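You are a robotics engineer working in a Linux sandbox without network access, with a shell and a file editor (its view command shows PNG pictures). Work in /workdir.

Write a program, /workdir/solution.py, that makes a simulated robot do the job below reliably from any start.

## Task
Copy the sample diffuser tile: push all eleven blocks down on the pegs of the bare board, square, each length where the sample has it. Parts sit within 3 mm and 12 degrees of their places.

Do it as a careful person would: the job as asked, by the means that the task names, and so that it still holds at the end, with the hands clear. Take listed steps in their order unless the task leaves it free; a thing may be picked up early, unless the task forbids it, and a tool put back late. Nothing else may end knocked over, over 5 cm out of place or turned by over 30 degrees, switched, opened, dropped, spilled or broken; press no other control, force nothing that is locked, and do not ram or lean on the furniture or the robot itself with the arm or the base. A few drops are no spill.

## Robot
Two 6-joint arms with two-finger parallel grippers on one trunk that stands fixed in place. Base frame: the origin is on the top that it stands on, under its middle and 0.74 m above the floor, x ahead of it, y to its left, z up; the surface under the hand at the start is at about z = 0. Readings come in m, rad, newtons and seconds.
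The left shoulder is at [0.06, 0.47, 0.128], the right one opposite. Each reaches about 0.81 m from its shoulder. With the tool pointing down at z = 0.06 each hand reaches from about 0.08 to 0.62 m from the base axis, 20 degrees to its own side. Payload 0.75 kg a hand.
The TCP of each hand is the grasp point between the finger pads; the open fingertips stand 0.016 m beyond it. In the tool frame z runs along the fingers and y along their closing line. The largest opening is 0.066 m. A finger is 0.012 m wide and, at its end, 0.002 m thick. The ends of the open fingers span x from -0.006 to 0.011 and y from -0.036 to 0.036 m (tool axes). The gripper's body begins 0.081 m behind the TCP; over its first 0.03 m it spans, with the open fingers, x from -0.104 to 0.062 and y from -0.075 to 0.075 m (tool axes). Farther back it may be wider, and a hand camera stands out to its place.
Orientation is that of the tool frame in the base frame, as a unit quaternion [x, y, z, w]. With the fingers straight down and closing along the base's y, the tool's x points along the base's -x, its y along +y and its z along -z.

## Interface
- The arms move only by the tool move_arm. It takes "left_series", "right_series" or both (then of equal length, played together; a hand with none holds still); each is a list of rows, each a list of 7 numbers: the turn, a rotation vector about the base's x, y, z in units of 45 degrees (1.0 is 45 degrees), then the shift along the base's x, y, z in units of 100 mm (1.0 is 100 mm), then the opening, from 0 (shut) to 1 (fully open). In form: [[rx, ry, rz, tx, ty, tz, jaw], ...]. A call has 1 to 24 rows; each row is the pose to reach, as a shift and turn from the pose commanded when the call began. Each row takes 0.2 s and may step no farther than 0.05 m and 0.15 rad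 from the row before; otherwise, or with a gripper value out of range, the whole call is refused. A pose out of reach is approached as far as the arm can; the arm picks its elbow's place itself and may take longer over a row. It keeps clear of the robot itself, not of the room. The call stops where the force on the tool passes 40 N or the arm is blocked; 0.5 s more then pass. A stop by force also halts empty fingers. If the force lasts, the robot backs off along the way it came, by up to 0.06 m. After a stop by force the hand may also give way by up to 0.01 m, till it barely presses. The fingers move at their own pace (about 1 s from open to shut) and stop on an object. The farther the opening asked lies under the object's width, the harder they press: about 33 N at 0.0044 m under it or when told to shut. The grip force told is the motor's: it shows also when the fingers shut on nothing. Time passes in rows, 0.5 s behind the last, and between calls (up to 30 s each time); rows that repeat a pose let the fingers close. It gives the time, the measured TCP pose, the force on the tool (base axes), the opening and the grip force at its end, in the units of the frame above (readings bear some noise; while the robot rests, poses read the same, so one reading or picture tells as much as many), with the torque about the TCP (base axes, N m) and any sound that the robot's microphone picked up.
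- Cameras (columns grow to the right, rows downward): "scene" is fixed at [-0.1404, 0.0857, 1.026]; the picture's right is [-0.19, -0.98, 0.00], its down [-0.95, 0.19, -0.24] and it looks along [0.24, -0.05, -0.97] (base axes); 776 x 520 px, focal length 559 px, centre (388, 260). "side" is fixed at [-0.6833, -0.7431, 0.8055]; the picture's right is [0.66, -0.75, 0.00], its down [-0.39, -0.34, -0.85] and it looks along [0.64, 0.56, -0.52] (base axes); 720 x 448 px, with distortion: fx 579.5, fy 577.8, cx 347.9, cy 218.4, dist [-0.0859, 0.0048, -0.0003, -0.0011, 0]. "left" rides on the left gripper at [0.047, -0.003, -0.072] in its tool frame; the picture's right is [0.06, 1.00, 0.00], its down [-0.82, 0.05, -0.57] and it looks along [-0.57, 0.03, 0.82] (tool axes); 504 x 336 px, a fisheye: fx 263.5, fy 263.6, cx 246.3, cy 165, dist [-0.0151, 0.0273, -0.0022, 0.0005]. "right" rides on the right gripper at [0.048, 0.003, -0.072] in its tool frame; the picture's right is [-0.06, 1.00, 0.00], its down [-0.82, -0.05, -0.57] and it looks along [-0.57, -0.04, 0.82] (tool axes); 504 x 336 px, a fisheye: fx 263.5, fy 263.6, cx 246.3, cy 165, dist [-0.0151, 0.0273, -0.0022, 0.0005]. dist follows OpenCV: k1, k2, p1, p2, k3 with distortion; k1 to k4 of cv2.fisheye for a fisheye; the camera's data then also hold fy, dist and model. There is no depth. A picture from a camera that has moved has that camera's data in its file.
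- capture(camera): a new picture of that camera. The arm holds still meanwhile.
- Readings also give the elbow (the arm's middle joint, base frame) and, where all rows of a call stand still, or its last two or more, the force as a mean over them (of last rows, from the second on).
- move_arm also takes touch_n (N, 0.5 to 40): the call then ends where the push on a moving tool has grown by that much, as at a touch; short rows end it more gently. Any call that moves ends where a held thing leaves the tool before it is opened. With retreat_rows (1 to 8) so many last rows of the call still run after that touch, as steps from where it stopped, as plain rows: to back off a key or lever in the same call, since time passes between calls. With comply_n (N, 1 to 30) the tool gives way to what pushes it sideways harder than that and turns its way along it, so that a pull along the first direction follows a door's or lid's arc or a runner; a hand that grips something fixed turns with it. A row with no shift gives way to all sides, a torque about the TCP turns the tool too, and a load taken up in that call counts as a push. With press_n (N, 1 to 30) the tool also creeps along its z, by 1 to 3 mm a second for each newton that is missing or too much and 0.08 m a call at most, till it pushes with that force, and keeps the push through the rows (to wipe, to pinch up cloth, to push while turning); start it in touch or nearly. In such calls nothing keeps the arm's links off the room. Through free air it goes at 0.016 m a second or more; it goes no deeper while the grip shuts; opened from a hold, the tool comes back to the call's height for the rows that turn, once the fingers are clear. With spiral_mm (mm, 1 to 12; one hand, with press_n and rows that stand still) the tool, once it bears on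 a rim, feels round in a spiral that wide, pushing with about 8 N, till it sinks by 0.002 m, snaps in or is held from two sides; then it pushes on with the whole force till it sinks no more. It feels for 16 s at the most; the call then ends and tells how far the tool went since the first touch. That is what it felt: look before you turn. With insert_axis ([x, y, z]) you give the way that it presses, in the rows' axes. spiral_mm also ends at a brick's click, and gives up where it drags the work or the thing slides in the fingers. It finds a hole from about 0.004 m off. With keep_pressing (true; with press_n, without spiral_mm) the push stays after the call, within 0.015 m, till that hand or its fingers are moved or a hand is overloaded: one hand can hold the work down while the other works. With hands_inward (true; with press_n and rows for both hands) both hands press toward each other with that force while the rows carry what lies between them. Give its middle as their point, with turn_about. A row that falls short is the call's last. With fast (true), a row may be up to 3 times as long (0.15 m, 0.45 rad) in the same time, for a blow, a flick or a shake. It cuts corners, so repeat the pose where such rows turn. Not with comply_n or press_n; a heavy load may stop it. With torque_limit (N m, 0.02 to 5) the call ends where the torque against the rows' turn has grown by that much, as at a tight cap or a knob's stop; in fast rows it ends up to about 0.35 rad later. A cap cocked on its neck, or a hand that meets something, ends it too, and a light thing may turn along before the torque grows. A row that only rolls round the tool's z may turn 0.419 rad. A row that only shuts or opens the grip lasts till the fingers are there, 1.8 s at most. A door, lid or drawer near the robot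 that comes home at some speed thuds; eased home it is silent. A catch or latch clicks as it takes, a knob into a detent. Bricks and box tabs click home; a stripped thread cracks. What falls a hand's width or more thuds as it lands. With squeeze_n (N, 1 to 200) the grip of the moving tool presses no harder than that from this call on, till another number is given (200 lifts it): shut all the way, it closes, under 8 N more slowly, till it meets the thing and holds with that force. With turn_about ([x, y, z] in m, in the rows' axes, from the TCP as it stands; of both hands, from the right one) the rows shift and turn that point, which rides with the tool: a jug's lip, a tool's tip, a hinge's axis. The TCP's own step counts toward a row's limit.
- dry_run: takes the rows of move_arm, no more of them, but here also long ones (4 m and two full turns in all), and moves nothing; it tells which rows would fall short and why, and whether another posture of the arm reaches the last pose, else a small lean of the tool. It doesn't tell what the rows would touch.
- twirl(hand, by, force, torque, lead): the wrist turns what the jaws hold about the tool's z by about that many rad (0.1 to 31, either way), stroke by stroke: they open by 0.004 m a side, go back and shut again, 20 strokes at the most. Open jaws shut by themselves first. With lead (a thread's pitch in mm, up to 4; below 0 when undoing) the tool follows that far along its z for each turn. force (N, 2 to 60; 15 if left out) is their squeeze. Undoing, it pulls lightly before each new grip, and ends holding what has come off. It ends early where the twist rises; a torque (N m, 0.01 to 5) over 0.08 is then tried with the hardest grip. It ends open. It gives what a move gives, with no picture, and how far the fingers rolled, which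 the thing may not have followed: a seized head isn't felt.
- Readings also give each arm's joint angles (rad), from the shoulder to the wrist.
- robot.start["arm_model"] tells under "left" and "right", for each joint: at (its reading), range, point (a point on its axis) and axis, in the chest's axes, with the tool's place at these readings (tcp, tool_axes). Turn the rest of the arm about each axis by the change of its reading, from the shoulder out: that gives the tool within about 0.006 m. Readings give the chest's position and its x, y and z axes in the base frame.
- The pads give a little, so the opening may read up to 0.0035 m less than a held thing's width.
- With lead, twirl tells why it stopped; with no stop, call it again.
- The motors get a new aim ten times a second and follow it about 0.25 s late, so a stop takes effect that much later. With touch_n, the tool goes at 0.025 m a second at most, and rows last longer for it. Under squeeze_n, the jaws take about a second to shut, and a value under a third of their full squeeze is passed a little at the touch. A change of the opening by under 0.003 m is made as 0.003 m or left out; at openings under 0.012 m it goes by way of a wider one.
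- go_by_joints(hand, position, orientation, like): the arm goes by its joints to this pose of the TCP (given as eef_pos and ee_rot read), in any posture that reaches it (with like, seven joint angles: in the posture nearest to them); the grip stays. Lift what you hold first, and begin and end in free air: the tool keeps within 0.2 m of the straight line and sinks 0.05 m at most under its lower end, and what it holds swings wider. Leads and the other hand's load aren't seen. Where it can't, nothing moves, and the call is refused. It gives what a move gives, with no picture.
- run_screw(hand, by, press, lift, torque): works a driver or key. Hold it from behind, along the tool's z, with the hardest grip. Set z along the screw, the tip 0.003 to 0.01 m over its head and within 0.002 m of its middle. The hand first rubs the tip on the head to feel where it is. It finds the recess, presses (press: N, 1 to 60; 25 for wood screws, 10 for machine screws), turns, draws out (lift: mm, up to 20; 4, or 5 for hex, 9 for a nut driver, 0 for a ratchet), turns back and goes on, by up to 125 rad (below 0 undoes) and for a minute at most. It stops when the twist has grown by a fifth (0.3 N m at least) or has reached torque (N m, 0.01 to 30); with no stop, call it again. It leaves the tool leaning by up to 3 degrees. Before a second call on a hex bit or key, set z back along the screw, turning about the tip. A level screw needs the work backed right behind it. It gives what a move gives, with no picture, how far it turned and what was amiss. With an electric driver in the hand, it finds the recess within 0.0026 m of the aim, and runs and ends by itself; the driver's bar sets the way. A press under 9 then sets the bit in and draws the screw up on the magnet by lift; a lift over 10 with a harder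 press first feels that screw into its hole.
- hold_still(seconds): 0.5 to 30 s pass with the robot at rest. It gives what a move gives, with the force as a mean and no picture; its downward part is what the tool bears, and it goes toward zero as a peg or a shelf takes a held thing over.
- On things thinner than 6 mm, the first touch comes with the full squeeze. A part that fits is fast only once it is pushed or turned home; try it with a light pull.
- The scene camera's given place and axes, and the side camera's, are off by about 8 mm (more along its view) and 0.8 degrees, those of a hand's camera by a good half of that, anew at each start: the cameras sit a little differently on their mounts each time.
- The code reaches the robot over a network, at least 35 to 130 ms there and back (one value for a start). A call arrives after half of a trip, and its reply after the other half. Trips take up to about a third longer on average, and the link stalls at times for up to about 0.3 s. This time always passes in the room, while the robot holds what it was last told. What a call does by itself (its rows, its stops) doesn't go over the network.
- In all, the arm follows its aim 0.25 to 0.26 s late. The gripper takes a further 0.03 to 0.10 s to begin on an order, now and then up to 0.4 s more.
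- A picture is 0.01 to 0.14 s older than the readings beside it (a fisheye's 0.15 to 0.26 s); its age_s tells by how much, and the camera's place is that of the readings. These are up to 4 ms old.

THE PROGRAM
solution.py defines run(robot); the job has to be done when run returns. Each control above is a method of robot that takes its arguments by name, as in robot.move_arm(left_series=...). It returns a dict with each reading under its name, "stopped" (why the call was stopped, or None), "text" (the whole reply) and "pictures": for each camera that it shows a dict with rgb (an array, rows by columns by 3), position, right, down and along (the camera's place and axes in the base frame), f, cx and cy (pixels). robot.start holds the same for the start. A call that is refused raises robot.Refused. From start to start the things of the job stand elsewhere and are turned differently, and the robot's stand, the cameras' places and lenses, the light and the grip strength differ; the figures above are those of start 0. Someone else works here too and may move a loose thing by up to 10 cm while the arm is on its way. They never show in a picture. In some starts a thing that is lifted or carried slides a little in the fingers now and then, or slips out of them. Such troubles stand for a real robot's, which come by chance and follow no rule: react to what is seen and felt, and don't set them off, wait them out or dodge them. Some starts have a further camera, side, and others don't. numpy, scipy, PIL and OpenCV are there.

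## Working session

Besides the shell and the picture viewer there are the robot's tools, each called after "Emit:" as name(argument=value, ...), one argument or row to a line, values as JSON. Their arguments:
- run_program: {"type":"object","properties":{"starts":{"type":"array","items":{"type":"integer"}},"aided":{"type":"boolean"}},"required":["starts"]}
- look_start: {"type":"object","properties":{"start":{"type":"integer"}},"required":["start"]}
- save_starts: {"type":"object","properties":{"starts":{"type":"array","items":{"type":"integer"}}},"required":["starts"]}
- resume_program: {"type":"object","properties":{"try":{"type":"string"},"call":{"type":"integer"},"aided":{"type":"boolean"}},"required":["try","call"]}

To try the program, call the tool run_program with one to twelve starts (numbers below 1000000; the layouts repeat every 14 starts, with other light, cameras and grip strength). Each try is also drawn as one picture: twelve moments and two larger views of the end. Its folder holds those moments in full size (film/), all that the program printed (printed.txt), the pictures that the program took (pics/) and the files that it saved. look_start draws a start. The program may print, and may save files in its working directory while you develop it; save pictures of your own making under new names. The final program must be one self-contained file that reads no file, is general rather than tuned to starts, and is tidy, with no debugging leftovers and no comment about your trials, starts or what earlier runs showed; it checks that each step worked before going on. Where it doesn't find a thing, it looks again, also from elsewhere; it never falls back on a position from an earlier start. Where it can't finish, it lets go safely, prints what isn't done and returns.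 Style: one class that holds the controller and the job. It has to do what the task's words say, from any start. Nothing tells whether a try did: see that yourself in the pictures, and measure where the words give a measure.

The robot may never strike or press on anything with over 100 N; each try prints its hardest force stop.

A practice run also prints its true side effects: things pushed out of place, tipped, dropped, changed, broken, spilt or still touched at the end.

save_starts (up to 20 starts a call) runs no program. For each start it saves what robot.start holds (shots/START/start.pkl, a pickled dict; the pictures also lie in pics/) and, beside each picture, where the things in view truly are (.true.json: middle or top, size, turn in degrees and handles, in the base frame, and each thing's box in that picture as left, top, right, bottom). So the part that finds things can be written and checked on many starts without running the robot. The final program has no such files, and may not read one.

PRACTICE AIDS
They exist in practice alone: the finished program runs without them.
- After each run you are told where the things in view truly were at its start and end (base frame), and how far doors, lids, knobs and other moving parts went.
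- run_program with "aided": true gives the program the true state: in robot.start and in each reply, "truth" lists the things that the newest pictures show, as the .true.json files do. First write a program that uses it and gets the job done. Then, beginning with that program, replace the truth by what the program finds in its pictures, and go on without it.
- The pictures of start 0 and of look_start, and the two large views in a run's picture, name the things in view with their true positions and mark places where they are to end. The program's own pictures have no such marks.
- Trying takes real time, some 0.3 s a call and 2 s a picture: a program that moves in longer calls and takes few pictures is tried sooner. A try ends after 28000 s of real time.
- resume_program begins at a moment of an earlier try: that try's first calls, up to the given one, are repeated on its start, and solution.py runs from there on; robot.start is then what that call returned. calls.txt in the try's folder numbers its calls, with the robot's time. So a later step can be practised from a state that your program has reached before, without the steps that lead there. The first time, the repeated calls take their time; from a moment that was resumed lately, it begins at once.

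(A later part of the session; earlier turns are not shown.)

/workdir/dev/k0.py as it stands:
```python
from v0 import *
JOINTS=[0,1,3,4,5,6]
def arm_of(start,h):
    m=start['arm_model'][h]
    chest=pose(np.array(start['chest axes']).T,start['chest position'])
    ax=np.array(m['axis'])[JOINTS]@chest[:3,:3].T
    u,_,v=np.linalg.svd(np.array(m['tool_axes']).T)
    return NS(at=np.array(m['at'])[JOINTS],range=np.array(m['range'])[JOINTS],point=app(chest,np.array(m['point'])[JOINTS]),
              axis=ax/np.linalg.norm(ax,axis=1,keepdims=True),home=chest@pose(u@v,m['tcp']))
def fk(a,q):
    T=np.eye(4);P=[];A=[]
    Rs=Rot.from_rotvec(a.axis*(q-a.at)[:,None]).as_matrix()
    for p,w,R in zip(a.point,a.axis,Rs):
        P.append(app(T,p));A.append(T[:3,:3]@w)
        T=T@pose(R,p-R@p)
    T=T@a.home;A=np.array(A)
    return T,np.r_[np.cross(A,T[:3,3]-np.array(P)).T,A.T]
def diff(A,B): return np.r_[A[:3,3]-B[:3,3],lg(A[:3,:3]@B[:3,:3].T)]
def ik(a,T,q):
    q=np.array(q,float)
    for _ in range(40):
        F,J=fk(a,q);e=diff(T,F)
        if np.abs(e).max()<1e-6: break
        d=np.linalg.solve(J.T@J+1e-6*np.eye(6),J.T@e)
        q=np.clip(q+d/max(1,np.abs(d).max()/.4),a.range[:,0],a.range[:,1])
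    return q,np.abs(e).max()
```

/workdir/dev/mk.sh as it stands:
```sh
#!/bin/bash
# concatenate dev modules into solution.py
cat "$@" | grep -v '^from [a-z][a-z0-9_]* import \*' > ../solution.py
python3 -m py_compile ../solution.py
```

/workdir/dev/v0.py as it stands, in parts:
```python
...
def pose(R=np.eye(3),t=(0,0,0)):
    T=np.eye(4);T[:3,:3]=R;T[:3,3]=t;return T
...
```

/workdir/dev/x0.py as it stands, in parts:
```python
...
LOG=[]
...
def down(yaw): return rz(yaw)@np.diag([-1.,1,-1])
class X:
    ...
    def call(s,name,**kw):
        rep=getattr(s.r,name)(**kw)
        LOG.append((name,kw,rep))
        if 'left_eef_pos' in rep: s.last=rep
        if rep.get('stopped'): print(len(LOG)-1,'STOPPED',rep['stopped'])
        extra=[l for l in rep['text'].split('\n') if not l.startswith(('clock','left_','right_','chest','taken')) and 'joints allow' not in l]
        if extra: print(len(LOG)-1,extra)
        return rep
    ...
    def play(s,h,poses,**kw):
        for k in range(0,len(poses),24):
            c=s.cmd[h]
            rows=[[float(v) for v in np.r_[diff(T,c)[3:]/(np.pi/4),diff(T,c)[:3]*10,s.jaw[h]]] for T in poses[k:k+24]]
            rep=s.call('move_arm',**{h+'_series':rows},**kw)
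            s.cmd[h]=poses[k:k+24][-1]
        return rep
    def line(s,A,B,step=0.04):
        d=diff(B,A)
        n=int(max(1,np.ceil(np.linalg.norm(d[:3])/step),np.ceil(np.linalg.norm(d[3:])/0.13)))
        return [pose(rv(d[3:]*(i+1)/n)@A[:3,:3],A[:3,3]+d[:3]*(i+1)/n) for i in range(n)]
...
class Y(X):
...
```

View /workdir/runs/006_start12/fit007.png

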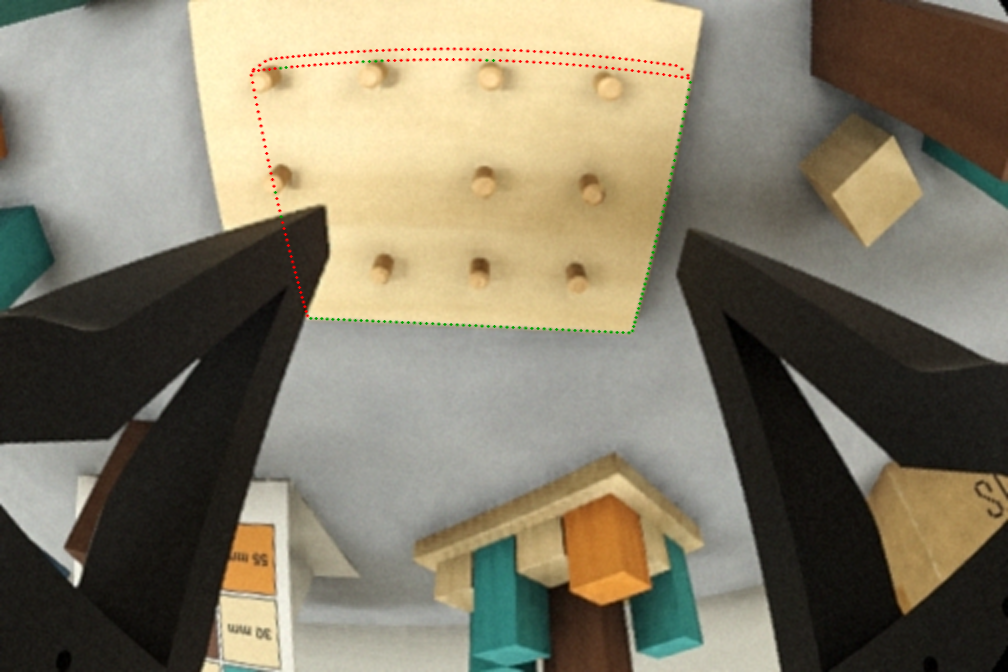

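```bash
cd /workdir/dev; sed -i "s/'chest','taken'))/'chest','taken','stops so far','stopped in'))/" x0.py; cat > x4.py <<'E'
def run(robot):
    x=Y(robot)
    try:
        for h in ('right','left'):
            T=x.cmd[h].copy();T[2,3]=0.24;x.play(h,x.line(x.cmd[h],T))
            T=pose(down(0),(0.2,.3 if h=='left' else -.3,.26));x.play(h,x.line(x.cmd[h],T))
            T=pose(down(0),(0.0,.22 if h=='left' else -.22,.26));x.play(h,x.line(x.cmd[h],T))
            for j in (1,.8,.55,.3,0,1):
                x.jaw[h]=j;x.play(h,[T]*6);x.call('capture',camera=h)
            for yaw in (0,np.pi/2,np.pi):
                T=pose(down(yaw*(1 if h=='right' else -1)),(0.2,.15 if h=='left' else -.15,.2));x.play(h,x.line(x.cmd[h],T)+[T]*2)
                x.call('capture',camera='side');x.call('capture',camera='scene')
            T=pose(down(0),(0.2,.3 if h=='left' else -.3,.26));x.play(h,x.line(x.cmd[h],pose(down(1.5 if h=='right' else -1.5),T[:3,3])));x.play(h,x.line(x.cmd[h],T))
        h='left'
        for p in ((0.02,0.09,0.1),(0.0,0.08,0.05),(-0.03,0.09,0.05),(0.1,0.0,0.05),(0.09,0.0,0.12)):
            for yaw in (0,-45,-90,-135,-180,45,90):
                A=pose(down(np.radians(yaw)),(p[0],p[1],.22));B=pose(down(np.radians(yaw)),p)
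                rows=[[float(v) for v in np.r_[diff(T,x.cmd[h])[3:]/(np.pi/4),diff(T,x.cmd[h])[:3]*10,1]] for T in (A,B)]
                rep=robot.dry_run(left_series=rows);print(p,yaw,rep['text'][:300].replace('\n',' | '))
        print({k:v for k,v in rep.items() if k!='truth'})
    finally:
        pickle.dump(LOG,open('log.pkl','wb'))
E
./mk.sh v0.py v1.py v2.py k0.py x0.py x4.py
```

```text
(no output)
```

Emit:
run_program(
  starts=[1],
)

```text
start 1: the program ran to its end; ended at 68 s after 87 calls; force stops 0; side effects: none; picture: runs/007_start1/film.png
truly, at the start (base frame, m): pegged diffuser board middle [0.159, -0.03, 0.015], turned -79.0 degrees; medium diffuser block middle [-0.033, 0.087, 0.028], turned -63.0 degrees; short diffuser block middle [0.164, -0.324, 0.015], turned -87.0 degrees; long diffuser block middle [0.177, -0.219, 0.04], turned -110.0 degrees; short diffuser block middle [0.044, 0.186, 0.015], turned -78.0 degrees; short diffuser block middle [0.236, -0.308, 0.015], turned -94.0 degrees; extra long diffuser block middle [0.143, 0.123, 0.053], turned -77.0 degrees; long diffuser block middle [0.163, 0.215, 0.04], turned -113.0 degrees; long diffuser block middle [0.025, -0.155, 0.04], turned -63.0 degrees; short diffuser block middle [0.295, 0.224, 0.015], turned -78.0 degrees; extra long diffuser block middle [0.337, -0.122, 0.053], turned -61.0 degrees; medium diffuser block middle [0.085, -0.231, 0.028], turned -122.0 degrees; sample diffuser tile middle [0.402, 0.076, 0.062], turned -82.0 degrees; sample sign middle [0.395, -0.314, 0.107], turned -57.0 degrees; offcuts carton middle [0.5, 0.408, 0.06], turned -86.0 degrees
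truly, at the end (base frame, m): pegged diffuser board middle [0.159, -0.03, 0.015], turned -79.0 degrees; medium diffuser block middle [-0.033, 0.087, 0.028], turned -63.0 degrees; short diffuser block middle [0.164, -0.324, 0.015], turned -87.0 degrees; long diffuser block middle [0.177, -0.219, 0.04], turned -110.0 degrees; short diffuser block middle [0.044, 0.186, 0.015], turned -78.0 degrees; short diffuser block middle [0.236, -0.308, 0.015], turned -94.0 degrees; extra long diffuser block middle [0.143, 0.123, 0.053], turned -77.0 degrees; long diffuser block middle [0.163, 0.215, 0.04], turned -113.0 degrees; long diffuser block middle [0.025, -0.155, 0.04], turned -63.0 degrees; short diffuser block middle [0.295, 0.224, 0.015], turned -78.0 degrees; extra long diffuser block middle [0.337, -0.122, 0.053], turned -61.0 degrees; medium diffuser block middle [0.085, -0.231, 0.028], turned -122.0 degrees; sample sign middle [0.395, -0.314, 0.107], turned -57.0 degrees; sample diffuser tile middle [0.402, 0.076, 0.062], turned -82.0 degrees; offcuts carton middle [0.5, 0.408, 0.06], turned -86.0 degrees
05) -90 left hand would fall short: row 2 (row 2: the arm would meet the robot's body; short by 0.151 m and 0.0 rad; no clear posture reaches the last pose from here; it does with the tool turned by [0.0, 0.524, 0.0] rad about the base axes)
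(-0.03, 0.09, 0.05) -135 left hand would fall short: row 1, 2 (row 1: the arm would meet the robot's body; short by 0.029 m and 0.209 rad; another posture of the arm reaches the last pose)
(-0.03, 0.09, 0.05) -180 left hand would fall short: row 2 (row 2: the arm would meet the robot's body; short by 0.141 m and 0.0 rad; no clear posture reaches the last pose from here; it does with the tool turned by [0.0, -0.262, 0.0] rad about the base axes)
(-0.03, 0.09, 0.05) 45 every row is in reach
(-0.03, 0.09, 0.05) 90 left hand would fall short: row 1, 2 (row 1: joint 6 at its end (1 is at the shoulder); short by 0.048 m and 0.244 rad; another posture of the arm reaches the last pose)
(0.1, 0.0, 0.05) 0 every row is in reach
(0.1, 0.0, 0.05) -45 every row is in reach
(0.1, 0.0, 0.05) -90 every row is in reach
(0.1, 0.0, 0.05) -135 every row is in reach
(0.1, 0.0, 0.05) -180 left hand would fall short: row 2 (row 2: the arm would meet the robot's body; short by 0.016 m and 0.0 rad; no clear posture reaches the last pose from here; it does with the tool turned by [0.262, 0.0, 0.0] rad about the base axes)
(0.1, 0.0, 0.05) 45 every row is in reach
(0.1, 0.0, 0.05) 90 every row is in reach
(0.09, 0.0, 0.12) 0 every row is in reach
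(0.09, 0.0, 0.12) -45 every row is in reach
(0.09, 0.0, 0.12) -90 every row is in reach
(0.09, 0.0, 0.12) -135 every row is in reach
(0.09, 0.0, 0.12) -180 every row is in reach
(0.09, 0.0, 0.12) 45 every row is in reach
(0.09, 0.0, 0.12) 90 left hand would fall short: row 2 (row 2: joint 6 at its end (1 is at the shoulder); short by 0.06 m and 0.017 rad; no clear posture reaches the last pose from here; it does with the tool turned by [0.0, -0.262, 0.0] rad about the base axes)
{'stopped': None, 'text': 'left hand would fall short: row 2 (row 2: joint 6 at its end (1 is at the shoulder); short by 0.06 m and 0.017 rad; no clear posture reaches the last pose from here; it does with the tool turned by [0.0, -0.262, 0.0] rad about the base axes)', 'left hand would fall short': 'row 2 (row 2: joint 6 at its end (1 is at the shoulder); short by 0.06 m and 0.017 rad; no clear posture reaches the last pose from here; it does with the tool turned by [0.0, -0.262, 0.0] rad about the base axes)', 'pictures': {}}
```

```bash
cd /workdir; ls; ls dev runs; wc dev/*.py; cat dev/mk.sh; cat dev/v0.py dev/v1.py
```

```text
__pycache__
dev
pics
runs
shots
solution.py
start0
tmp
dev:
k0.py
mk.sh
moves.py
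plot.py
t1.py
t2.py
t3.py
t4.py
t5.py
t6.py
v0.py
v1.py
v2.py
x0.py
x1.py
x2.py
x3.py
x4.py

runs:
002_start2
003_start2
004_start0
005_start0
005_start3
005_start5
006_start12
007_start1
   26    48  1141 dev/k0.py
    9    28   370 dev/moves.py
   22    69  1197 dev/plot.py
   16    46   886 dev/t1.py
   21    50  1005 dev/t2.py
   11    44   660 dev/t3.py
   19    44  1048 dev/t4.py
   15    30   742 dev/t5.py
    9    34   406 dev/t6.py
   39    90  1650 dev/v0.py
   45    95  2431 dev/v1.py
  116   290  5896 dev/v2.py
   92   243  4403 dev/x0.py
   25    47  1331 dev/x1.py
   22    44  1104 dev/x2.py
   63   114  3587 dev/x3.py
   22    78  1469 dev/x4.py
  572  1394 29326 total
#!/bin/bash
# concatenate dev modules into solution.py
cat "$@" | grep -v '^from [a-z][a-z0-9_]* import \*' > ../solution.py
python3 -m py_compile ../solution.py
import numpy as np, cv2, itertools
from types import SimpleNamespace as NS
from scipy.spatial.transform import Rotation as Rot

def rv(v): return Rot.from_rotvec(v).as_matrix()
def lg(R): return Rot.from_matrix(R).as_rotvec()
def rz(a): return rv([0,0,a])
def pose(R=np.eye(3),t=(0,0,0)):
    T=np.eye(4);T[:3,:3]=R;T[:3,3]=t;return T
def inv(T): return pose(T[:3,:3].T,-T[:3,:3].T@T[:3,3])
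def app(T,X): return np.asarray(X)@T[:3,:3].T+T[:3,3]
def campose(p):
    R=np.array([p['right'],p['down'],p['along']]).T
    u,_,v=np.linalg.svd(R)
    return pose(u@v,p['position'])
def proj(p,X):
    x,y,z=X[...,0],X[...,1],X[...,2]
    m=p.get('model')
    if m=='fisheye':
        r=np.hypot(x,y)+1e-12; th=np.arctan2(r,z); k=p['dist']; t2=th*th
        s=th*(1+t2*(k[0]+t2*(k[1]+t2*(k[2]+t2*k[3]))))/r
        a,b=x*s,y*s
    else:
        a,b=x/z,y/z
        if m=='radial':
            k1,k2,p1,p2,k3=p['dist'];r2=a*a+b*b;s=1+r2*(k1+r2*(k2+r2*k3))
            a,b=a*s+2*p1*a*b+p2*(r2+2*a*a),b*s+p1*(r2+2*b*b)+2*p2*a*b
    return np.stack([p['f']*a+p['cx'],p.get('fy',p['f'])*b+p['cy']],-1)
def unproj(p,uv):
    uv=np.asarray(uv,float)
    a=(uv[...,0]-p['cx'])/p['f'];b=(uv[...,1]-p['cy'])/p.get('fy',p['f'])
    if p.get('model')=='fisheye':
        d=np.hypot(a,b)+1e-12;th=d.copy();k=p['dist']
        for _ in range(8):
            t2=th*th; th=d/(1+t2*(k[0]+t2*(k[1]+t2*(k[2]+t2*k[3]))))
        return np.stack([a/d*np.sin(th),b/d*np.sin(th),np.cos(th)],-1)
    v=np.stack([a,b,np.ones_like(a)],-1)
    return v/np.linalg.norm(v,axis=-1,keepdims=True)
def tool(rep,h): return pose(Rot.from_quat(rep[h+'_ee_rot']).as_matrix(),rep[h+'_eef_pos'])
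from v0 import *
PITCH=0.038; SIDE=0.036; THICK=0.018; PEG_TOP=0.030; PEG_R=0.004
LENGTH={'beige':0.030,'orange':0.055,'teal':0.080,'brown':0.105}
# chroma (R-G, G-B in logs) from, to; its spread; brightness from, to
PAINT={'grey':((-0.01,-0.03),(0.02,0.03),0.045,-0.9,0.5),
       'beige':((0.04,0.17),(0.20,0.45),0.045,-1.1,0.7),
       'orange':((0.25,0.47),(0.65,0.95),0.07,-1.3,0.3),
       'brown':((0.25,0.17),(0.52,0.36),0.055,-2.4,-0.3),
       'teal':((-0.4,0.0),(-1.4,0.02),0.09,-2.0,0.3),
       'dark':((-0.02,-0.03),(0.06,0.08),0.075,-4,-0.9)}
KINDS=list(PAINT)
def lookup(im,uv):
    uv=np.asarray(uv,np.float32); sh=uv.shape[:-1]
    f=uv.reshape(-1,2); n=len(f)
    pad=-n%512
    f=np.concatenate([f,np.zeros((pad,2),np.float32)]).reshape(-1,512,2)
    out=cv2.remap(im,f[...,0],f[...,1],cv2.INTER_LINEAR,borderMode=cv2.BORDER_REPLICATE)
    return out.reshape((-1,)+im.shape[2:])[:n].reshape(sh+im.shape[2:])
def inside(view,uv,m=0):
    h,w=view.rgb.shape[:2]
    return (uv[...,0]>=m)&(uv[...,0]<=w-1-m)&(uv[...,1]>=m)&(uv[...,1]<=h-1-m)
def make_view(p):
    v=NS(p=p,T=campose(p),rgb=cv2.GaussianBlur(p['rgb'].astype(np.float32),(0,0),0.6))
    L=np.log(cv2.GaussianBlur(p['rgb'].astype(np.float32),(0,0),0.9)+5)
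    F=np.stack([L[...,0]-L[...,1],L[...,1]-L[...,2],L.mean(-1)],-1)
    g=np.array([(x,y,0) for x in np.arange(-.06,.56,.006) for y in np.arange(-.5,.5,.006)])
    Xc=app(inv(v.T),g); uv=proj(p,Xc); ok=inside(v,uv,2)&(Xc[:,2]>0)
    f=lookup(F,uv[ok])
    f=f[(np.abs(f[:,0])<0.25)&(np.abs(f[:,1])<0.22)&(f[:,2]>np.percentile(f[:,2],90)-0.8)]
    H,e0,e1=np.histogram2d(f[:,0],f[:,1],40,[[-.25,.25]]*2)
    i,j=np.unravel_index(cv2.GaussianBlur(H,(0,0),1.2).argmax(),H.shape)
    v.white=np.median(f[np.hypot(f[:,0]-e0[i]-.006,f[:,1]-e1[j]-.006)<0.035],0)
    v.F=F=F-v.white
    like={}
    for k,(a,b,s,lo,hi) in PAINT.items():
        a=np.float32(a);d=np.float32(b)-a
        t=np.clip((F[...,:2]-a)@d/(d@d),0,1)
        e=((F[...,:2]-a-t[...,None]*d)**2).sum(-1)/s**2+((F[...,2]-np.clip(F[...,2],lo,hi))/0.15)**2
        like[k]=1/(1+e/4)**3
    tot=sum(like.values())+0.03
    v.prob={k:(x/tot).astype(np.float32) for k,x in like.items()}
    return v
def show_prob(v):
    col={'grey':(128,128,128),'beige':(150,230,255),'orange':(0,128,255),'brown':(0,0,200),'teal':(200,200,0),'dark':(120,0,80)}
    return sum(v.prob[k][...,None]*np.float32(c) for k,c in col.items()).astype(np.uint8)
```

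```bash
cd /workdir; cat dev/v2.py dev/k0.py dev/x0.py
```

```text
from v1 import *
def block(kind,T,**kw):
    return NS(kind=kind,T=T,lo=np.array([-SIDE/2,-SIDE/2,0]),hi=np.array([SIDE/2,SIDE/2,LENGTH[kind]]),**kw)
def plate(T,**kw):
    return NS(kind='beige',T=T,lo=np.array([-.069,-.088,0]),hi=np.array([.069,.088,THICK]),**kw)
def cast(bodies,eye,rays):
    best=np.full(len(rays),np.inf);who=np.full(len(rays),-1)
    for i,b in enumerate(bodies):
        R=b.T[:3,:3];o=(eye-b.T[:3,3])@R;d=rays@R
        with np.errstate(divide='ignore',invalid='ignore'):
            t0,t1=(b.lo-o)/d,(b.hi-o)/d
        near=np.minimum(t0,t1);tn=near.max(1);tf=np.maximum(t0,t1).min(1)
        hit=(tn<tf)&(tn>0)&(tn<best)
        best[hit]=tn[hit];who[hit]=i*3+near.argmax(1)[hit]
    return best,who
def outline(b,eye,f,gap):
    o=app(inv(b.T),eye);P=[];D=[]
    for k in range(3):
        i,j=(k+1)%3,(k+2)%3
        for si,sj in itertools.product((0,1),(0,1)):
            ci,cj=(b.lo,b.hi)[si][i],(b.lo,b.hi)[sj][j]
            if not((o[i]-ci)*(2*si-1)>0 or (o[j]-cj)*(2*sj-1)>0): continue
            p=np.zeros((2,3));p[:,i]=ci;p[:,j]=cj;p[:,k]=b.lo[k],b.hi[k]
            r=p-o;r/=np.linalg.norm(r,axis=1,keepdims=True)
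            n=int(f*np.arccos(min(1,r[0]@r[1]))/gap)
            if n<2: continue
            s=(np.arange(n)+.5)/n
            P.append(p[0]+s[:,None]*(p[1]-p[0]));D.append(np.tile(np.eye(3)[k],(n,1)))
    if not P: return np.zeros((0,3)),np.zeros((0,3))
    return np.concatenate(P),np.concatenate(D)
def see(view,X,T=None):
    return proj(view.p,app(inv(view.T if T is None else T),X))
def measure(view,bodies,use,reach,gap=3.0):
    eye=view.T[:3,3]
    parts=[outline(bodies[i],eye,view.p['f'],gap) for i in use]
    own=np.concatenate([np.full(len(p),i) for i,(p,d) in zip(use,parts)])
    P=np.concatenate([p for p,d in parts])
    X=np.concatenate([app(bodies[i].T,p) for i,(p,d) in zip(use,parts)])
    D=np.concatenate([d@bodies[i].T[:3,:3].T for i,(p,d) in zip(use,parts)])
    uv=see(view,X);tg=see(view,X+1e-4*D)-uv;tg/=np.linalg.norm(tg,axis=1,keepdims=True)+1e-12
    nm=tg[:,::-1]*[1,-1]
    ok=inside(view,uv,3)&(cast(bodies,eye,X-eye)[0]>0.995)&((X-eye)@view.T[:3,2]>0)
    if getattr(view,'mask',None) is not None: ok&=lookup(view.mask,uv)<0.5
    own,P,uv,tg,nm=own[ok],P[ok],uv[ok],tg[ok],nm[ok]
    if len(P)==0: return None
    off=np.array([-3,-.6,.6,3])
    rays=unproj(view.p,uv[:,None]+off[:,None]*nm[:,None])@view.T[:3,:3].T
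    who=cast(bodies,eye,rays.reshape(-1,3))[1].reshape(-1,4)
    clean=(who[:,0]==who[:,1])&(who[:,2]==who[:,3])
    s=np.arange(-reach-1,reach+1.01,.5)
    pts=uv[:,None]+s[:,None]*nm[:,None]
    prof=sum(lookup(view.rgb,pts+k*tg[:,None]) for k in(-1,0,1))/3
    g=np.linalg.norm(prof[:,2:]-prof[:,:-2],axis=2)
    lum=prof[:,1:-1].mean(2)
    a,b,c=g[:,:-2],g[:,1:-1],g[:,2:]
    peak=(b>a)&(b>=c)
    at=s[2:-2]+.25*(a-c)/np.where(peak,a-2*b+c,-1)
    st=b/np.sqrt(lum[:,1:-1]+10)
    w=peak*st**2/(st**2+0.7**2)*(st>0.3)
    pts=pts[:,2:-2]
    w=w*inside(view,pts,2)
    kinds=np.array([KINDS.index(x.kind) for x in bodies]+[0])
    stack=np.stack([view.prob[k] for k in KINDS],-1) if not hasattr(view,'stack') else view.stack
    view.stack=stack
    for side,col in((-2.5,0),(2.5,3)):
        q=pts+side*nm[:,None]
        pr=np.concatenate([lookup(np.ascontiguousarray(stack[...,:3]),q),lookup(np.ascontiguousarray(stack[...,3:]),q)],-1)
        kk=kinds[who[:,col]//3]
        m=np.take_along_axis(pr,kk[:,None,None].repeat(pr.shape[1],1),2)[...,0]
        w=w*np.where((who[:,col]<0)[:,None],0.25+0.75*m,0.05+0.95*np.minimum(1,2*m))
    top=np.argsort(-w,1)[:,:4]
    return NS(own=own,P=P,uv=uv,nm=nm,at=np.take_along_axis(at,top,1),w=np.take_along_axis(w,top,1),weight=np.where(clean,1,.25))
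def twist(T,x,c):
    R=rv(x[3:]);return pose(R@T[:3,:3],R@(T[:3,3]-c)+c+x[:3])
def fit(view,bodies,use,free,reaches=(12,6,3,2),gap=3.0):
    """free: list of (members, pivot, axes, sigma6); members: indices of bodies or 'eye' (with riders)."""
    x=np.zeros((len(free),6))
    T0=[b.T for b in bodies];C0=view.T
    def apply():
        for b,T in zip(bodies,T0): b.T=T
        view.T=C0
        for (mem,c,A,sg),xi in zip(free,x):
            xi=np.r_[A@xi[:3],A@xi[3:]]
            for i in mem:
                if i=='eye': view.T=twist(view.T,xi,c)
                else: bodies[i].T=twist(bodies[i].T,xi,c)
    prior=np.concatenate([1/np.maximum(f[3],1e-7)**2 for f in free])
    for reach in reaches:
        m=measure(view,bodies,use,reach,gap if reach<5 else gap*1.5)
        if m is None: return None
        for sig in np.geomspace(reach*.6,max(.45,reach*.17),4):
            X=np.zeros_like(m.P)
            for i in use: X[m.own==i]=app(bodies[i].T,m.P[m.own==i])
            uv=see(view,X);r0=((uv-m.uv)*m.nm).sum(1)
            G=np.stack([((see(view,X+1e-5*e)-uv)*m.nm).sum(1)/1e-5 for e in np.eye(3)],1)
            J=[]
            for mem,c,A,sg in free:
                sgn=np.isin(m.own,[i for i in mem if i!='eye'])*1.-('eye' in mem)
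                J.append(sgn[:,None]*np.c_[G@A,np.cross(X-c,G)@A])
            J=np.concatenate(J,1)
            d=m.at-r0[:,None]
            lk=m.w*np.exp(-.5*(d/sig)**2)
            tot=lk.sum(1)
            w=m.weight*tot/(tot+.08)
            r=(lk*d).sum(1)/(tot+1e-9)
            W=w/(max(sig,.45)*2)**2
            H=(J*W[:,None]).T@J+np.diag(prior)
            x+=np.linalg.solve(H,(J*W[:,None]).T@r-prior*x.ravel()).reshape(-1,6)
            apply()
    good=tot>0.1
    return NS(x=x,cov=np.linalg.inv(H),m=m,good=good,r=r,share={i:(good[m.own==i].sum(),(m.own==i).sum()) for i in use},rms=np.sqrt((w*r*r).sum()/(w.sum()+1e-9)))
def draw(view,res,k=3):
    im=cv2.resize(view.p['rgb'][:,:,::-1],None,fx=k,fy=k,interpolation=cv2.INTER_CUBIC)
    for uv,g in zip(res.m.uv,res.good):
        cv2.circle(im,tuple((((uv+.5)*k-.5)*16).round().astype(int)),14,(0,160,0) if g else (0,0,255),-1,cv2.LINE_AA,4)
    return im
from v0 import *
JOINTS=[0,1,3,4,5,6]
def arm_of(start,h):
    m=start['arm_model'][h]
    chest=pose(np.array(start['chest axes']).T,start['chest position'])
    ax=np.array(m['axis'])[JOINTS]@chest[:3,:3].T
    u,_,v=np.linalg.svd(np.array(m['tool_axes']).T)
    return NS(at=np.array(m['at'])[JOINTS],range=np.array(m['range'])[JOINTS],point=app(chest,np.array(m['point'])[JOINTS]),
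              axis=ax/np.linalg.norm(ax,axis=1,keepdims=True),home=chest@pose(u@v,m['tcp']))
def fk(a,q):
    T=np.eye(4);P=[];A=[]
    Rs=Rot.from_rotvec(a.axis*(q-a.at)[:,None]).as_matrix()
    for p,w,R in zip(a.point,a.axis,Rs):
        P.append(app(T,p));A.append(T[:3,:3]@w)
        T=T@pose(R,p-R@p)
    T=T@a.home;A=np.array(A)
    return T,np.r_[np.cross(A,T[:3,3]-np.array(P)).T,A.T]
def diff(A,B): return np.r_[A[:3,3]-B[:3,3],lg(A[:3,:3]@B[:3,:3].T)]
def ik(a,T,q):
    q=np.array(q,float)
    for _ in range(40):
        F,J=fk(a,q);e=diff(T,F)
        if np.abs(e).max()<1e-6: break
        d=np.linalg.solve(J.T@J+1e-6*np.eye(6),J.T@e)
        q=np.clip(q+d/max(1,np.abs(d).max()/.4),a.range[:,0],a.range[:,1])
    return q,np.abs(e).max()
import pickle, time
np.set_printoptions(precision=2,suppress=True,linewidth=200)
LOG=[]
U=np.array([1000,1000,1000,57.3,57.3,57.3])
def down(yaw): return rz(yaw)@np.diag([-1.,1,-1])
class X:
    def __init__(s,robot):
        s.r=robot; s.last=robot.start; s.jaw={'left':1.,'right':1.}
        LOG.append(('start',{},robot.start))
        s.arm={h:arm_of(robot.start,h) for h in s.jaw}
        s.cmd={h:tool(robot.start,h) for h in s.jaw}
        s.mount={h:inv(s.cmd[h])@campose(robot.start['pictures'][h]) for h in s.jaw}
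        s.E={h:np.zeros(6) for h in s.jaw}
        s.truth={}
    def call(s,name,**kw):
        rep=getattr(s.r,name)(**kw)
        LOG.append((name,kw,rep))
        if 'left_eef_pos' in rep: s.last=rep
        if rep.get('stopped'): print(len(LOG)-1,'STOPPED',rep['stopped'])
        extra=[l for l in rep['text'].split('\n') if not l.startswith(('clock','left_','right_','chest','taken','stops so far','stopped in')) and 'joints allow' not in l]
        if extra: print(len(LOG)-1,extra)
        return rep
    def q(s,h): return np.array(s.last[h+'_joint angles'])[JOINTS]
    def play(s,h,poses,**kw):
        for k in range(0,len(poses),24):
            c=s.cmd[h]
            rows=[[float(v) for v in np.r_[diff(T,c)[3:]/(np.pi/4),diff(T,c)[:3]*10,s.jaw[h]]] for T in poses[k:k+24]]
            rep=s.call('move_arm',**{h+'_series':rows},**kw)
            s.cmd[h]=poses[k:k+24][-1]
        return rep
    def line(s,A,B,step=0.04):
        d=diff(B,A)
        n=int(max(1,np.ceil(np.linalg.norm(d[:3])/step),np.ceil(np.linalg.norm(d[3:])/0.13)))
        return [pose(rv(d[3:]*(i+1)/n)@A[:3,:3],A[:3,3]+d[:3]*(i+1)/n) for i in range(n)]
    def dither(s,h,T,amp=1.,n=10,hold=1):
        q,e=ik(s.arm[h],T,s.q(h))
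        A=np.array([10,18,-16,20,14,20])*1e-3*amp
        F0=fk(s.arm[h],q)[0]
        out=[]
        for i in range(n):
            out+=[shift(T,diff(fk(s.arm[h],q+A*(-1)**i*(1-i/n))[0],F0))]*hold
        return out+[T,T]
    def look(s,h):
        p=s.call('capture',camera=h)['pictures'][h]
        v=make_view(p);v.read=v.T@inv(s.mount[h])
        v.T=shift(v.read,s.E[h])@s.mount[h]
        return v
def shift(T,d): return pose(rv(d[3:])@T[:3,:3],T[:3,3]+d[:3])
def bodies_of(truth):
    B=[]
    for t in truth:
        if 'board' in t['name']: B.insert(0,plate(pose(rz(np.radians(t['yaw']+90)),t['centre'][:2]+[0])))
        if 'block' in t['name']:
            kind=[k for k,l in LENGTH.items() if abs(l-t['size'][2])<.002][0]
            B.append(block(kind,pose(rz(np.radians(t['yaw'])),t['centre'][:2]+[0])))
    return B
PLAY=np.array([3.5,8,9,1.5,2,4])*1e-3
class Y(X):
    def __init__(s,robot):
        super().__init__(robot); s.u={h:np.zeros(6) for h in s.jaw}
    def read(s,h): return tool(s.last,h)
    def true(s,h): return shift(s.read(h),s.E[h])
    def step(s,h,T,comp=True,hold=1,stepl=0.04,**kw):
        a=s.arm[h];q=s.q(h)
        d=diff(T,s.true(h))
        qa,_=ik(a,s.read(h),q);qb,_=ik(a,shift(s.read(h),d),qa)
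        dq=qb-qa
        ex=(np.tanh(dq/0.001)*PLAY-s.u[h])*np.minimum(1,np.abs(dq)/0.001) if comp else np.zeros(6)
        J=fk(a,qb)[1]
        rep=s.play(h,s.line(s.cmd[h],shift(s.cmd[h],d+J@ex),stepl)+[shift(s.cmd[h],d+J@ex)]*hold,**kw)
        qc,_=ik(a,s.read(h),qb)
        s.u[h]=np.clip(s.u[h]+dq+ex-(qc-qa),-PLAY,PLAY)
        return rep
    def servo(s,h,T,tol=0.0007,n=8,tip=0.0):
        for i in range(n):
            e=diff(s.true(h)@pose(t=(0,0,tip)),T@pose(t=(0,0,tip)))
            if i: print('     servo',e*U)
            if np.hypot(*e[:2])<tol and abs(e[2])<0.002 and np.linalg.norm(e[3:])<0.012: break
            s.step(h,T)
    def locate(s,h,B,use,reaches=(30,15,8,4,2),held=None):
        v=s.look(h)
        free=[(['eye'],v.read[:3,3],np.eye(3),np.r_[[.01]*3,[.06]*3])]
        if held is not None:
            held.T=v.T@held.incam; k=len(B);B=B+[held];use=use+[k]
            free=[(['eye',k],)+free[0][1:],([k],v.T@inv(s.mount[h])[:,3][:4],np.eye(3),np.r_[[.004]*3,[.06]*3])]
            free[1]=(free[1][0],free[1][1][:3])+free[1][2:]
        res=fit(v,B,use,free,reaches=reaches)
        s.E[h]=diff(v.T@inv(s.mount[h]),v.read)
        if held is not None: held.incam=inv(v.T)@held.T
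        print('  look',len(LOG)-1,'E',s.E[h]*U,{k:(int(a),int(b)) for k,(a,b) in res.share.items()},round(res.rms,2))
        cv2.imwrite(f'fit{len(LOG)-1:03d}.png',draw(v,res,2))
        return v
```

View /workdir/start0/pics/000_scene.png

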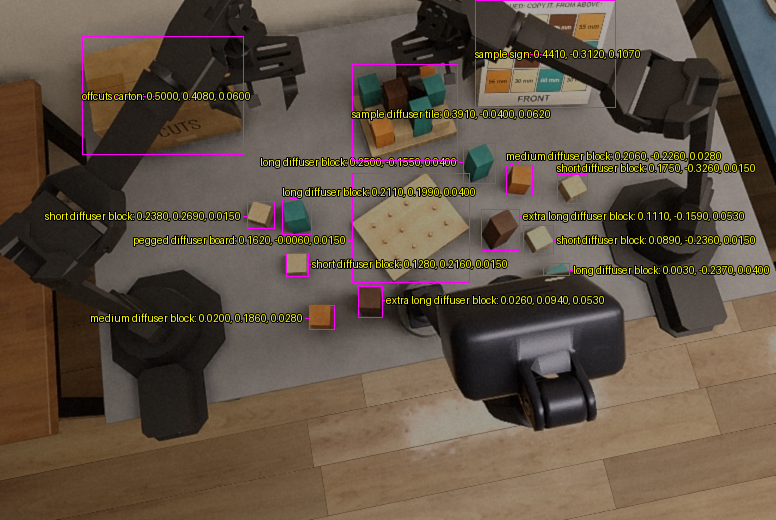

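```bash
cd /workdir; cat dev/x4.py dev/x3.py; ls runs/007_start1 runs/007_start1/pics; cat shots/0/pics/*scene*.true.json | head -c 2500; ls shots/0 shots/0/pics
```

```text
def run(robot):
    x=Y(robot)
    try:
        for h in ('right','left'):
            T=x.cmd[h].copy();T[2,3]=0.24;x.play(h,x.line(x.cmd[h],T))
            T=pose(down(0),(0.2,.3 if h=='left' else -.3,.26));x.play(h,x.line(x.cmd[h],T))
            T=pose(down(0),(0.0,.22 if h=='left' else -.22,.26));x.play(h,x.line(x.cmd[h],T))
            for j in (1,.8,.55,.3,0,1):
                x.jaw[h]=j;x.play(h,[T]*6);x.call('capture',camera=h)
            for yaw in (0,np.pi/2,np.pi):
                T=pose(down(yaw*(1 if h=='right' else -1)),(0.2,.15 if h=='left' else -.15,.2));x.play(h,x.line(x.cmd[h],T)+[T]*2)
                x.call('capture',camera='side');x.call('capture',camera='scene')
            T=pose(down(0),(0.2,.3 if h=='left' else -.3,.26));x.play(h,x.line(x.cmd[h],pose(down(1.5 if h=='right' else -1.5),T[:3,3])));x.play(h,x.line(x.cmd[h],T))
        h='left'
        for p in ((0.02,0.09,0.1),(0.0,0.08,0.05),(-0.03,0.09,0.05),(0.1,0.0,0.05),(0.09,0.0,0.12)):
            for yaw in (0,-45,-90,-135,-180,45,90):
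                A=pose(down(np.radians(yaw)),(p[0],p[1],.22));B=pose(down(np.radians(yaw)),p)
                rows=[[float(v) for v in np.r_[diff(T,x.cmd[h])[3:]/(np.pi/4),diff(T,x.cmd[h])[:3]*10,1]] for T in (A,B)]
                rep=robot.dry_run(left_series=rows);print(p,yaw,rep['text'][:300].replace('\n',' | '))
        print({k:v for k,v in rep.items() if k!='truth'})
    finally:
        pickle.dump(LOG,open('log.pkl','wb'))
def run(robot):
    x=Y(robot)
    try:
        B=bodies_of(robot.start['truth'])
        for h in ('right','left'):
            T=x.cmd[h].copy();T[2,3]=0.26;x.play(h,x.line(x.cmd[h],T))
            T=pose(down(0),(0.2,.3 if h=='left' else -.3,.26));x.play(h,x.line(x.cmd[h],T))
        h='left'
        x.step(h,B[0].T@pose(down(0),(-.02,0.03,0.2)))
        x.step(h,B[0].T@pose(down(0),(-.02,0.03,0.13)))
        x.locate(h,B,[0],(40,20,10,5,3,2))
        x.step(h,B[0].T@pose(down(0),(-.02,0.03,0.2)))
        for kind,cell,offs in (('beige',(-1,.5),(0.003,0.002,0.001,0)),('brown',(0,.5),(0.0,))):
            k=max((i for i,b in enumerate(B) if i and b.kind==kind),key=lambda i:B[i].T[1,3]-B[i].T[0,3]*.5)
            b=B[k];L=LENGTH[kind]
            yaw=(np.arctan2(b.T[1,0],b.T[0,0])+np.pi/4)%(np.pi/2)-np.pi/4
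            if kind=='brown': yaw-=np.pi/2*(b.T[0,3]<0.08)
            G=pose(down(yaw),(*b.T[:2,3],L-0.001))
            up=lambda T,z:pose(t=(0,0,z))@T
            x.step(h,up(G,0.21-L));x.step(h,up(G,0.08));x.locate(h,B,[k])
            x.servo(h,up(G,0.035),0.002,3);x.locate(h,B,[k],(10,5,3,2))
            x.servo(h,G,0.001,4);v=x.locate(h,B,[k],(10,5,3,2))
            b.incam=inv(v.T)@b.T
            x.jaw[h]=0.;x.play(h,[x.cmd[h]]*3);print('grip',x.last[h+'_gripper_width'],x.last[h+'_grip_force'],x.last[h+'_contact_force'])
            B.pop(k)
            x.step(h,up(G,0.22-L))
            v=x.look(h);b.T=v.T@b.incam
            res=fit(v,[b],[0],[([0],(v.T@inv(x.mount[h]))[:3,3],np.eye(3),np.r_[[.004]*3,[.06]*3])],reaches=(20,10,5,3,2))
            cv2.imwrite(f'fit{len(LOG)-1:03d}.png',draw(v,res,2))
            b.incam=inv(v.T)@b.T;print('inhand change',res.x*U,'bottom in tool',(x.mount[h]@b.incam)[:3,3]*1000)
            rel=inv(B[0].T)@b.T
            def goal(z,dx=0.):
                yw=round(np.arctan2(rel[1,0],rel[0,0])/(np.pi/2))*np.pi/2
                if kind=='brown' and b.turn: yw+=np.pi/2
                return B[0].T@pose(rz(yw),(cell[0]*PITCH,cell[1]*PITCH+dx,z))@inv(x.mount[h]@b.incam)
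            b.turn=yaw<-1
            x.step(h,goal(0.2-L));x.step(h,goal(0.06));x.locate(h,B,[0],(20,10,5,3,2),held=b)
            for dx in offs:
                print('offset',dx)
                x.servo(h,goal(0.05,dx),0.001,3,L);x.locate(h,B,[0],(6,3,2),held=b)
                x.servo(h,goal(0.034,dx),0.0005,8,L);x.locate(h,B,[0],(6,3,2),held=b)
                def report():
                    r=inv(B[0].T@pose(t=(cell[0]*PITCH,cell[1]*PITCH,THICK)))@b.T
                    print('   block rel',r[:3,3]*1000,'tilt',r[:2,2]*57.3,'yaw %.2f'%((np.degrees(np.arctan2(r[1,0],r[0,0]))+45)%90-45),'F',x.last[h+'_contact_force'],x.last[h+'_moment'],'read',x.read(h)[:3,3]*1000,'inhand',(x.mount[h]@b.incam)[:3,3]*1000,x.last[h+'_gripper_width'])
                    return r
                report()
                c0=x.cmd[h]
                for i in range(12 if dx else 22):
                    rep=x.play(h,[up(x.cmd[h],-0.003)]*2)
                    x.locate(h,B,[0],(6,3,2),held=b);r=report()
                    if rep['stopped']: break
                if r[2,3]<0.004: break
                x.play(h,x.line(x.cmd[h],up(c0,0.015),0.01))
            x.jaw[h]=0.75;x.play(h,[x.cmd[h]]*4)
            x.play(h,x.line(x.cmd[h],up(c0,0.03),0.01))
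            x.jaw[h]=1.
            x.step(h,up(x.true(h),0.05))
            B.append(b)
            x.locate(h,B,[0,len(B)-1],(10,5,3,2))
            x.call('capture',camera='scene')
            x.step(h,up(x.true(h),0.06))
    finally:
        pickle.dump(LOG,open('log.pkl','wb'))
runs/007_start1:
calls.txt
film
film.png
log.pkl
pics
printed.txt
solution.py

runs/007_start1/pics:
000_left.json
000_left.png
000_right.json
000_right.png
000_scene.json
000_scene.png
000_side.json
000_side.png
006_right.json
006_right.png
008_right.json
008_right.png
010_right.json
010_right.png
013_right.json
013_right.png
015_right.json
015_right.png
017_right.json
017_right.png
020_side.json
020_side.png
021_scene.json
021_scene.png
023_side.json
023_side.png
024_scene.json
024_scene.png
026_side.json
026_side.png
027_scene.json
027_scene.png
036_left.json
036_left.png
038_left.json
038_left.png
040_left.json
040_left.png
043_left.json
043_left.png
045_left.json
045_left.png
047_left.json
047_left.png
050_side.json
050_side.png
051_scene.json
051_scene.png
053_side.json
053_side.png
054_scene.json
054_scene.png
056_side.json
056_side.png
057_scene.json
057_scene.png
{"time_s": 0.0, "things": [{"name": "pegged diffuser board", "centre": [0.162, -0.006, 0.015], "size": [0.176, 0.138, 0.03], "yaw": -65.0, "tilt": 0, "foot_top_z": [0.0, 0.03], "box": [352, 173, 469, 282]}, {"name": "medium diffuser block", "centre": [0.02, 0.186, 0.028], "size": [0.036, 0.036, 0.055], "yaw": -102.0, "tilt": 0, "foot_top_z": [0.0, 0.055], "box": [309, 305, 334, 329]}, {"name": "short diffuser block", "centre": [0.089, -0.236, 0.015], "size": [0.036, 0.036, 0.03], "yaw": -75.0, "tilt": 0, "foot_top_z": [0.0, 0.03], "box": [523, 225, 553, 253]}, {"name": "long diffuser block", "centre": [0.25, -0.155, 0.04], "size":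 [0.036, 0.036, 0.08], "yaw": -76.0, "tilt": 0, "foot_top_z": [0.0, 0.08], "box": [463, 143, 495, 183]}, {"name": "short diffuser block", "centre": [0.128, 0.216, 0.015], "size": [0.036, 0.036, 0.03], "yaw": -99.0, "tilt": 0, "foot_top_z": [0.0, 0.03], "box": [286, 253, 308, 276]}, {"name": "short diffuser block", "centre": [0.175, -0.326, 0.015], "size": [0.036, 0.036, 0.03], "yaw": -75.0, "tilt": 0, "foot_top_z": [0.0, 0.03], "box": [557, 174, 587, 203]}, {"name": "extra long diffuser block", "centre": [0.026, 0.094, 0.053], "size": [0.036, 0.036, 0.105], "yaw": -103.0, "tilt": 0, "foot_top_z": [0.0, 0.105], "box": [358, 286, 382, 317]}, {"name": "long diffuser block", "centre": [0.211, 0.199, 0.04], "size": [0.036, 0.036, 0.08], "yaw": -89.0, "tilt": 0, "foot_top_z": [0.0, 0.08], "box": [282, 199, 311, 234]}, {"name": "long diffuser block", "centre": [0.003, -0.237, 0.04], "size": [0.036, 0.036, 0.08], "yaw": -72.0, "tilt": 0, "foot_top_z": [0.0, 0.08], "box": [543, 263, 569, 275]}, {"name": "short diffuser block", "centre": [0.238, 0.269, 0.015], "size": [0.036, 0.036, 0.03], "yaw": -118.0, "tilt": 0, "foot_top_z": [0.0, 0.03], "box": [247, 201, 274, 228]}, {"name": "extra long diffuser block", "centre": [0.111, -0.159, 0.053], "size": [0.036, 0.036, 0.105], "yaw": -73.0, "tilt": 0, "foot_top_z": [0.0, 0.105], "box": [481, 209, 519, 250]}, {"name": "medium diffuser block", "centre": [0.206, -0.226, 0.028], "size": [0.036, 0.036, 0.055], "yaw": -109.0, "tilt": 0, "foot_top_z": [0.0, 0.055], "box": [506, 165, 532, 195]}, {"name": "sample diffuser tile", "centre": [0.391, -0.04, 0.062], "size": [0.176, 0.138, 0.123], "yaw": -83.0, "tilt": 0, "foot_top_z": [0.0, 0.123], "box": [352, 64, 457, 160]}, {"name": "sample sign", "centre": [0.441, -0.312, 0.107], "size": [0.22,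 0.153, 0.213], "yaw": -100.0, "tilt": 0, "foot_top_z": [0.0, shots/0:
pics
start.pkl

shots/0/pics:
000_left.json
000_left.png
000_left.true.json
000_right.json
000_right.png
000_right.true.json
000_scene.json
000_scene.png
000_scene.true.json
000_side.json
000_side.png
000_side.true.json
```

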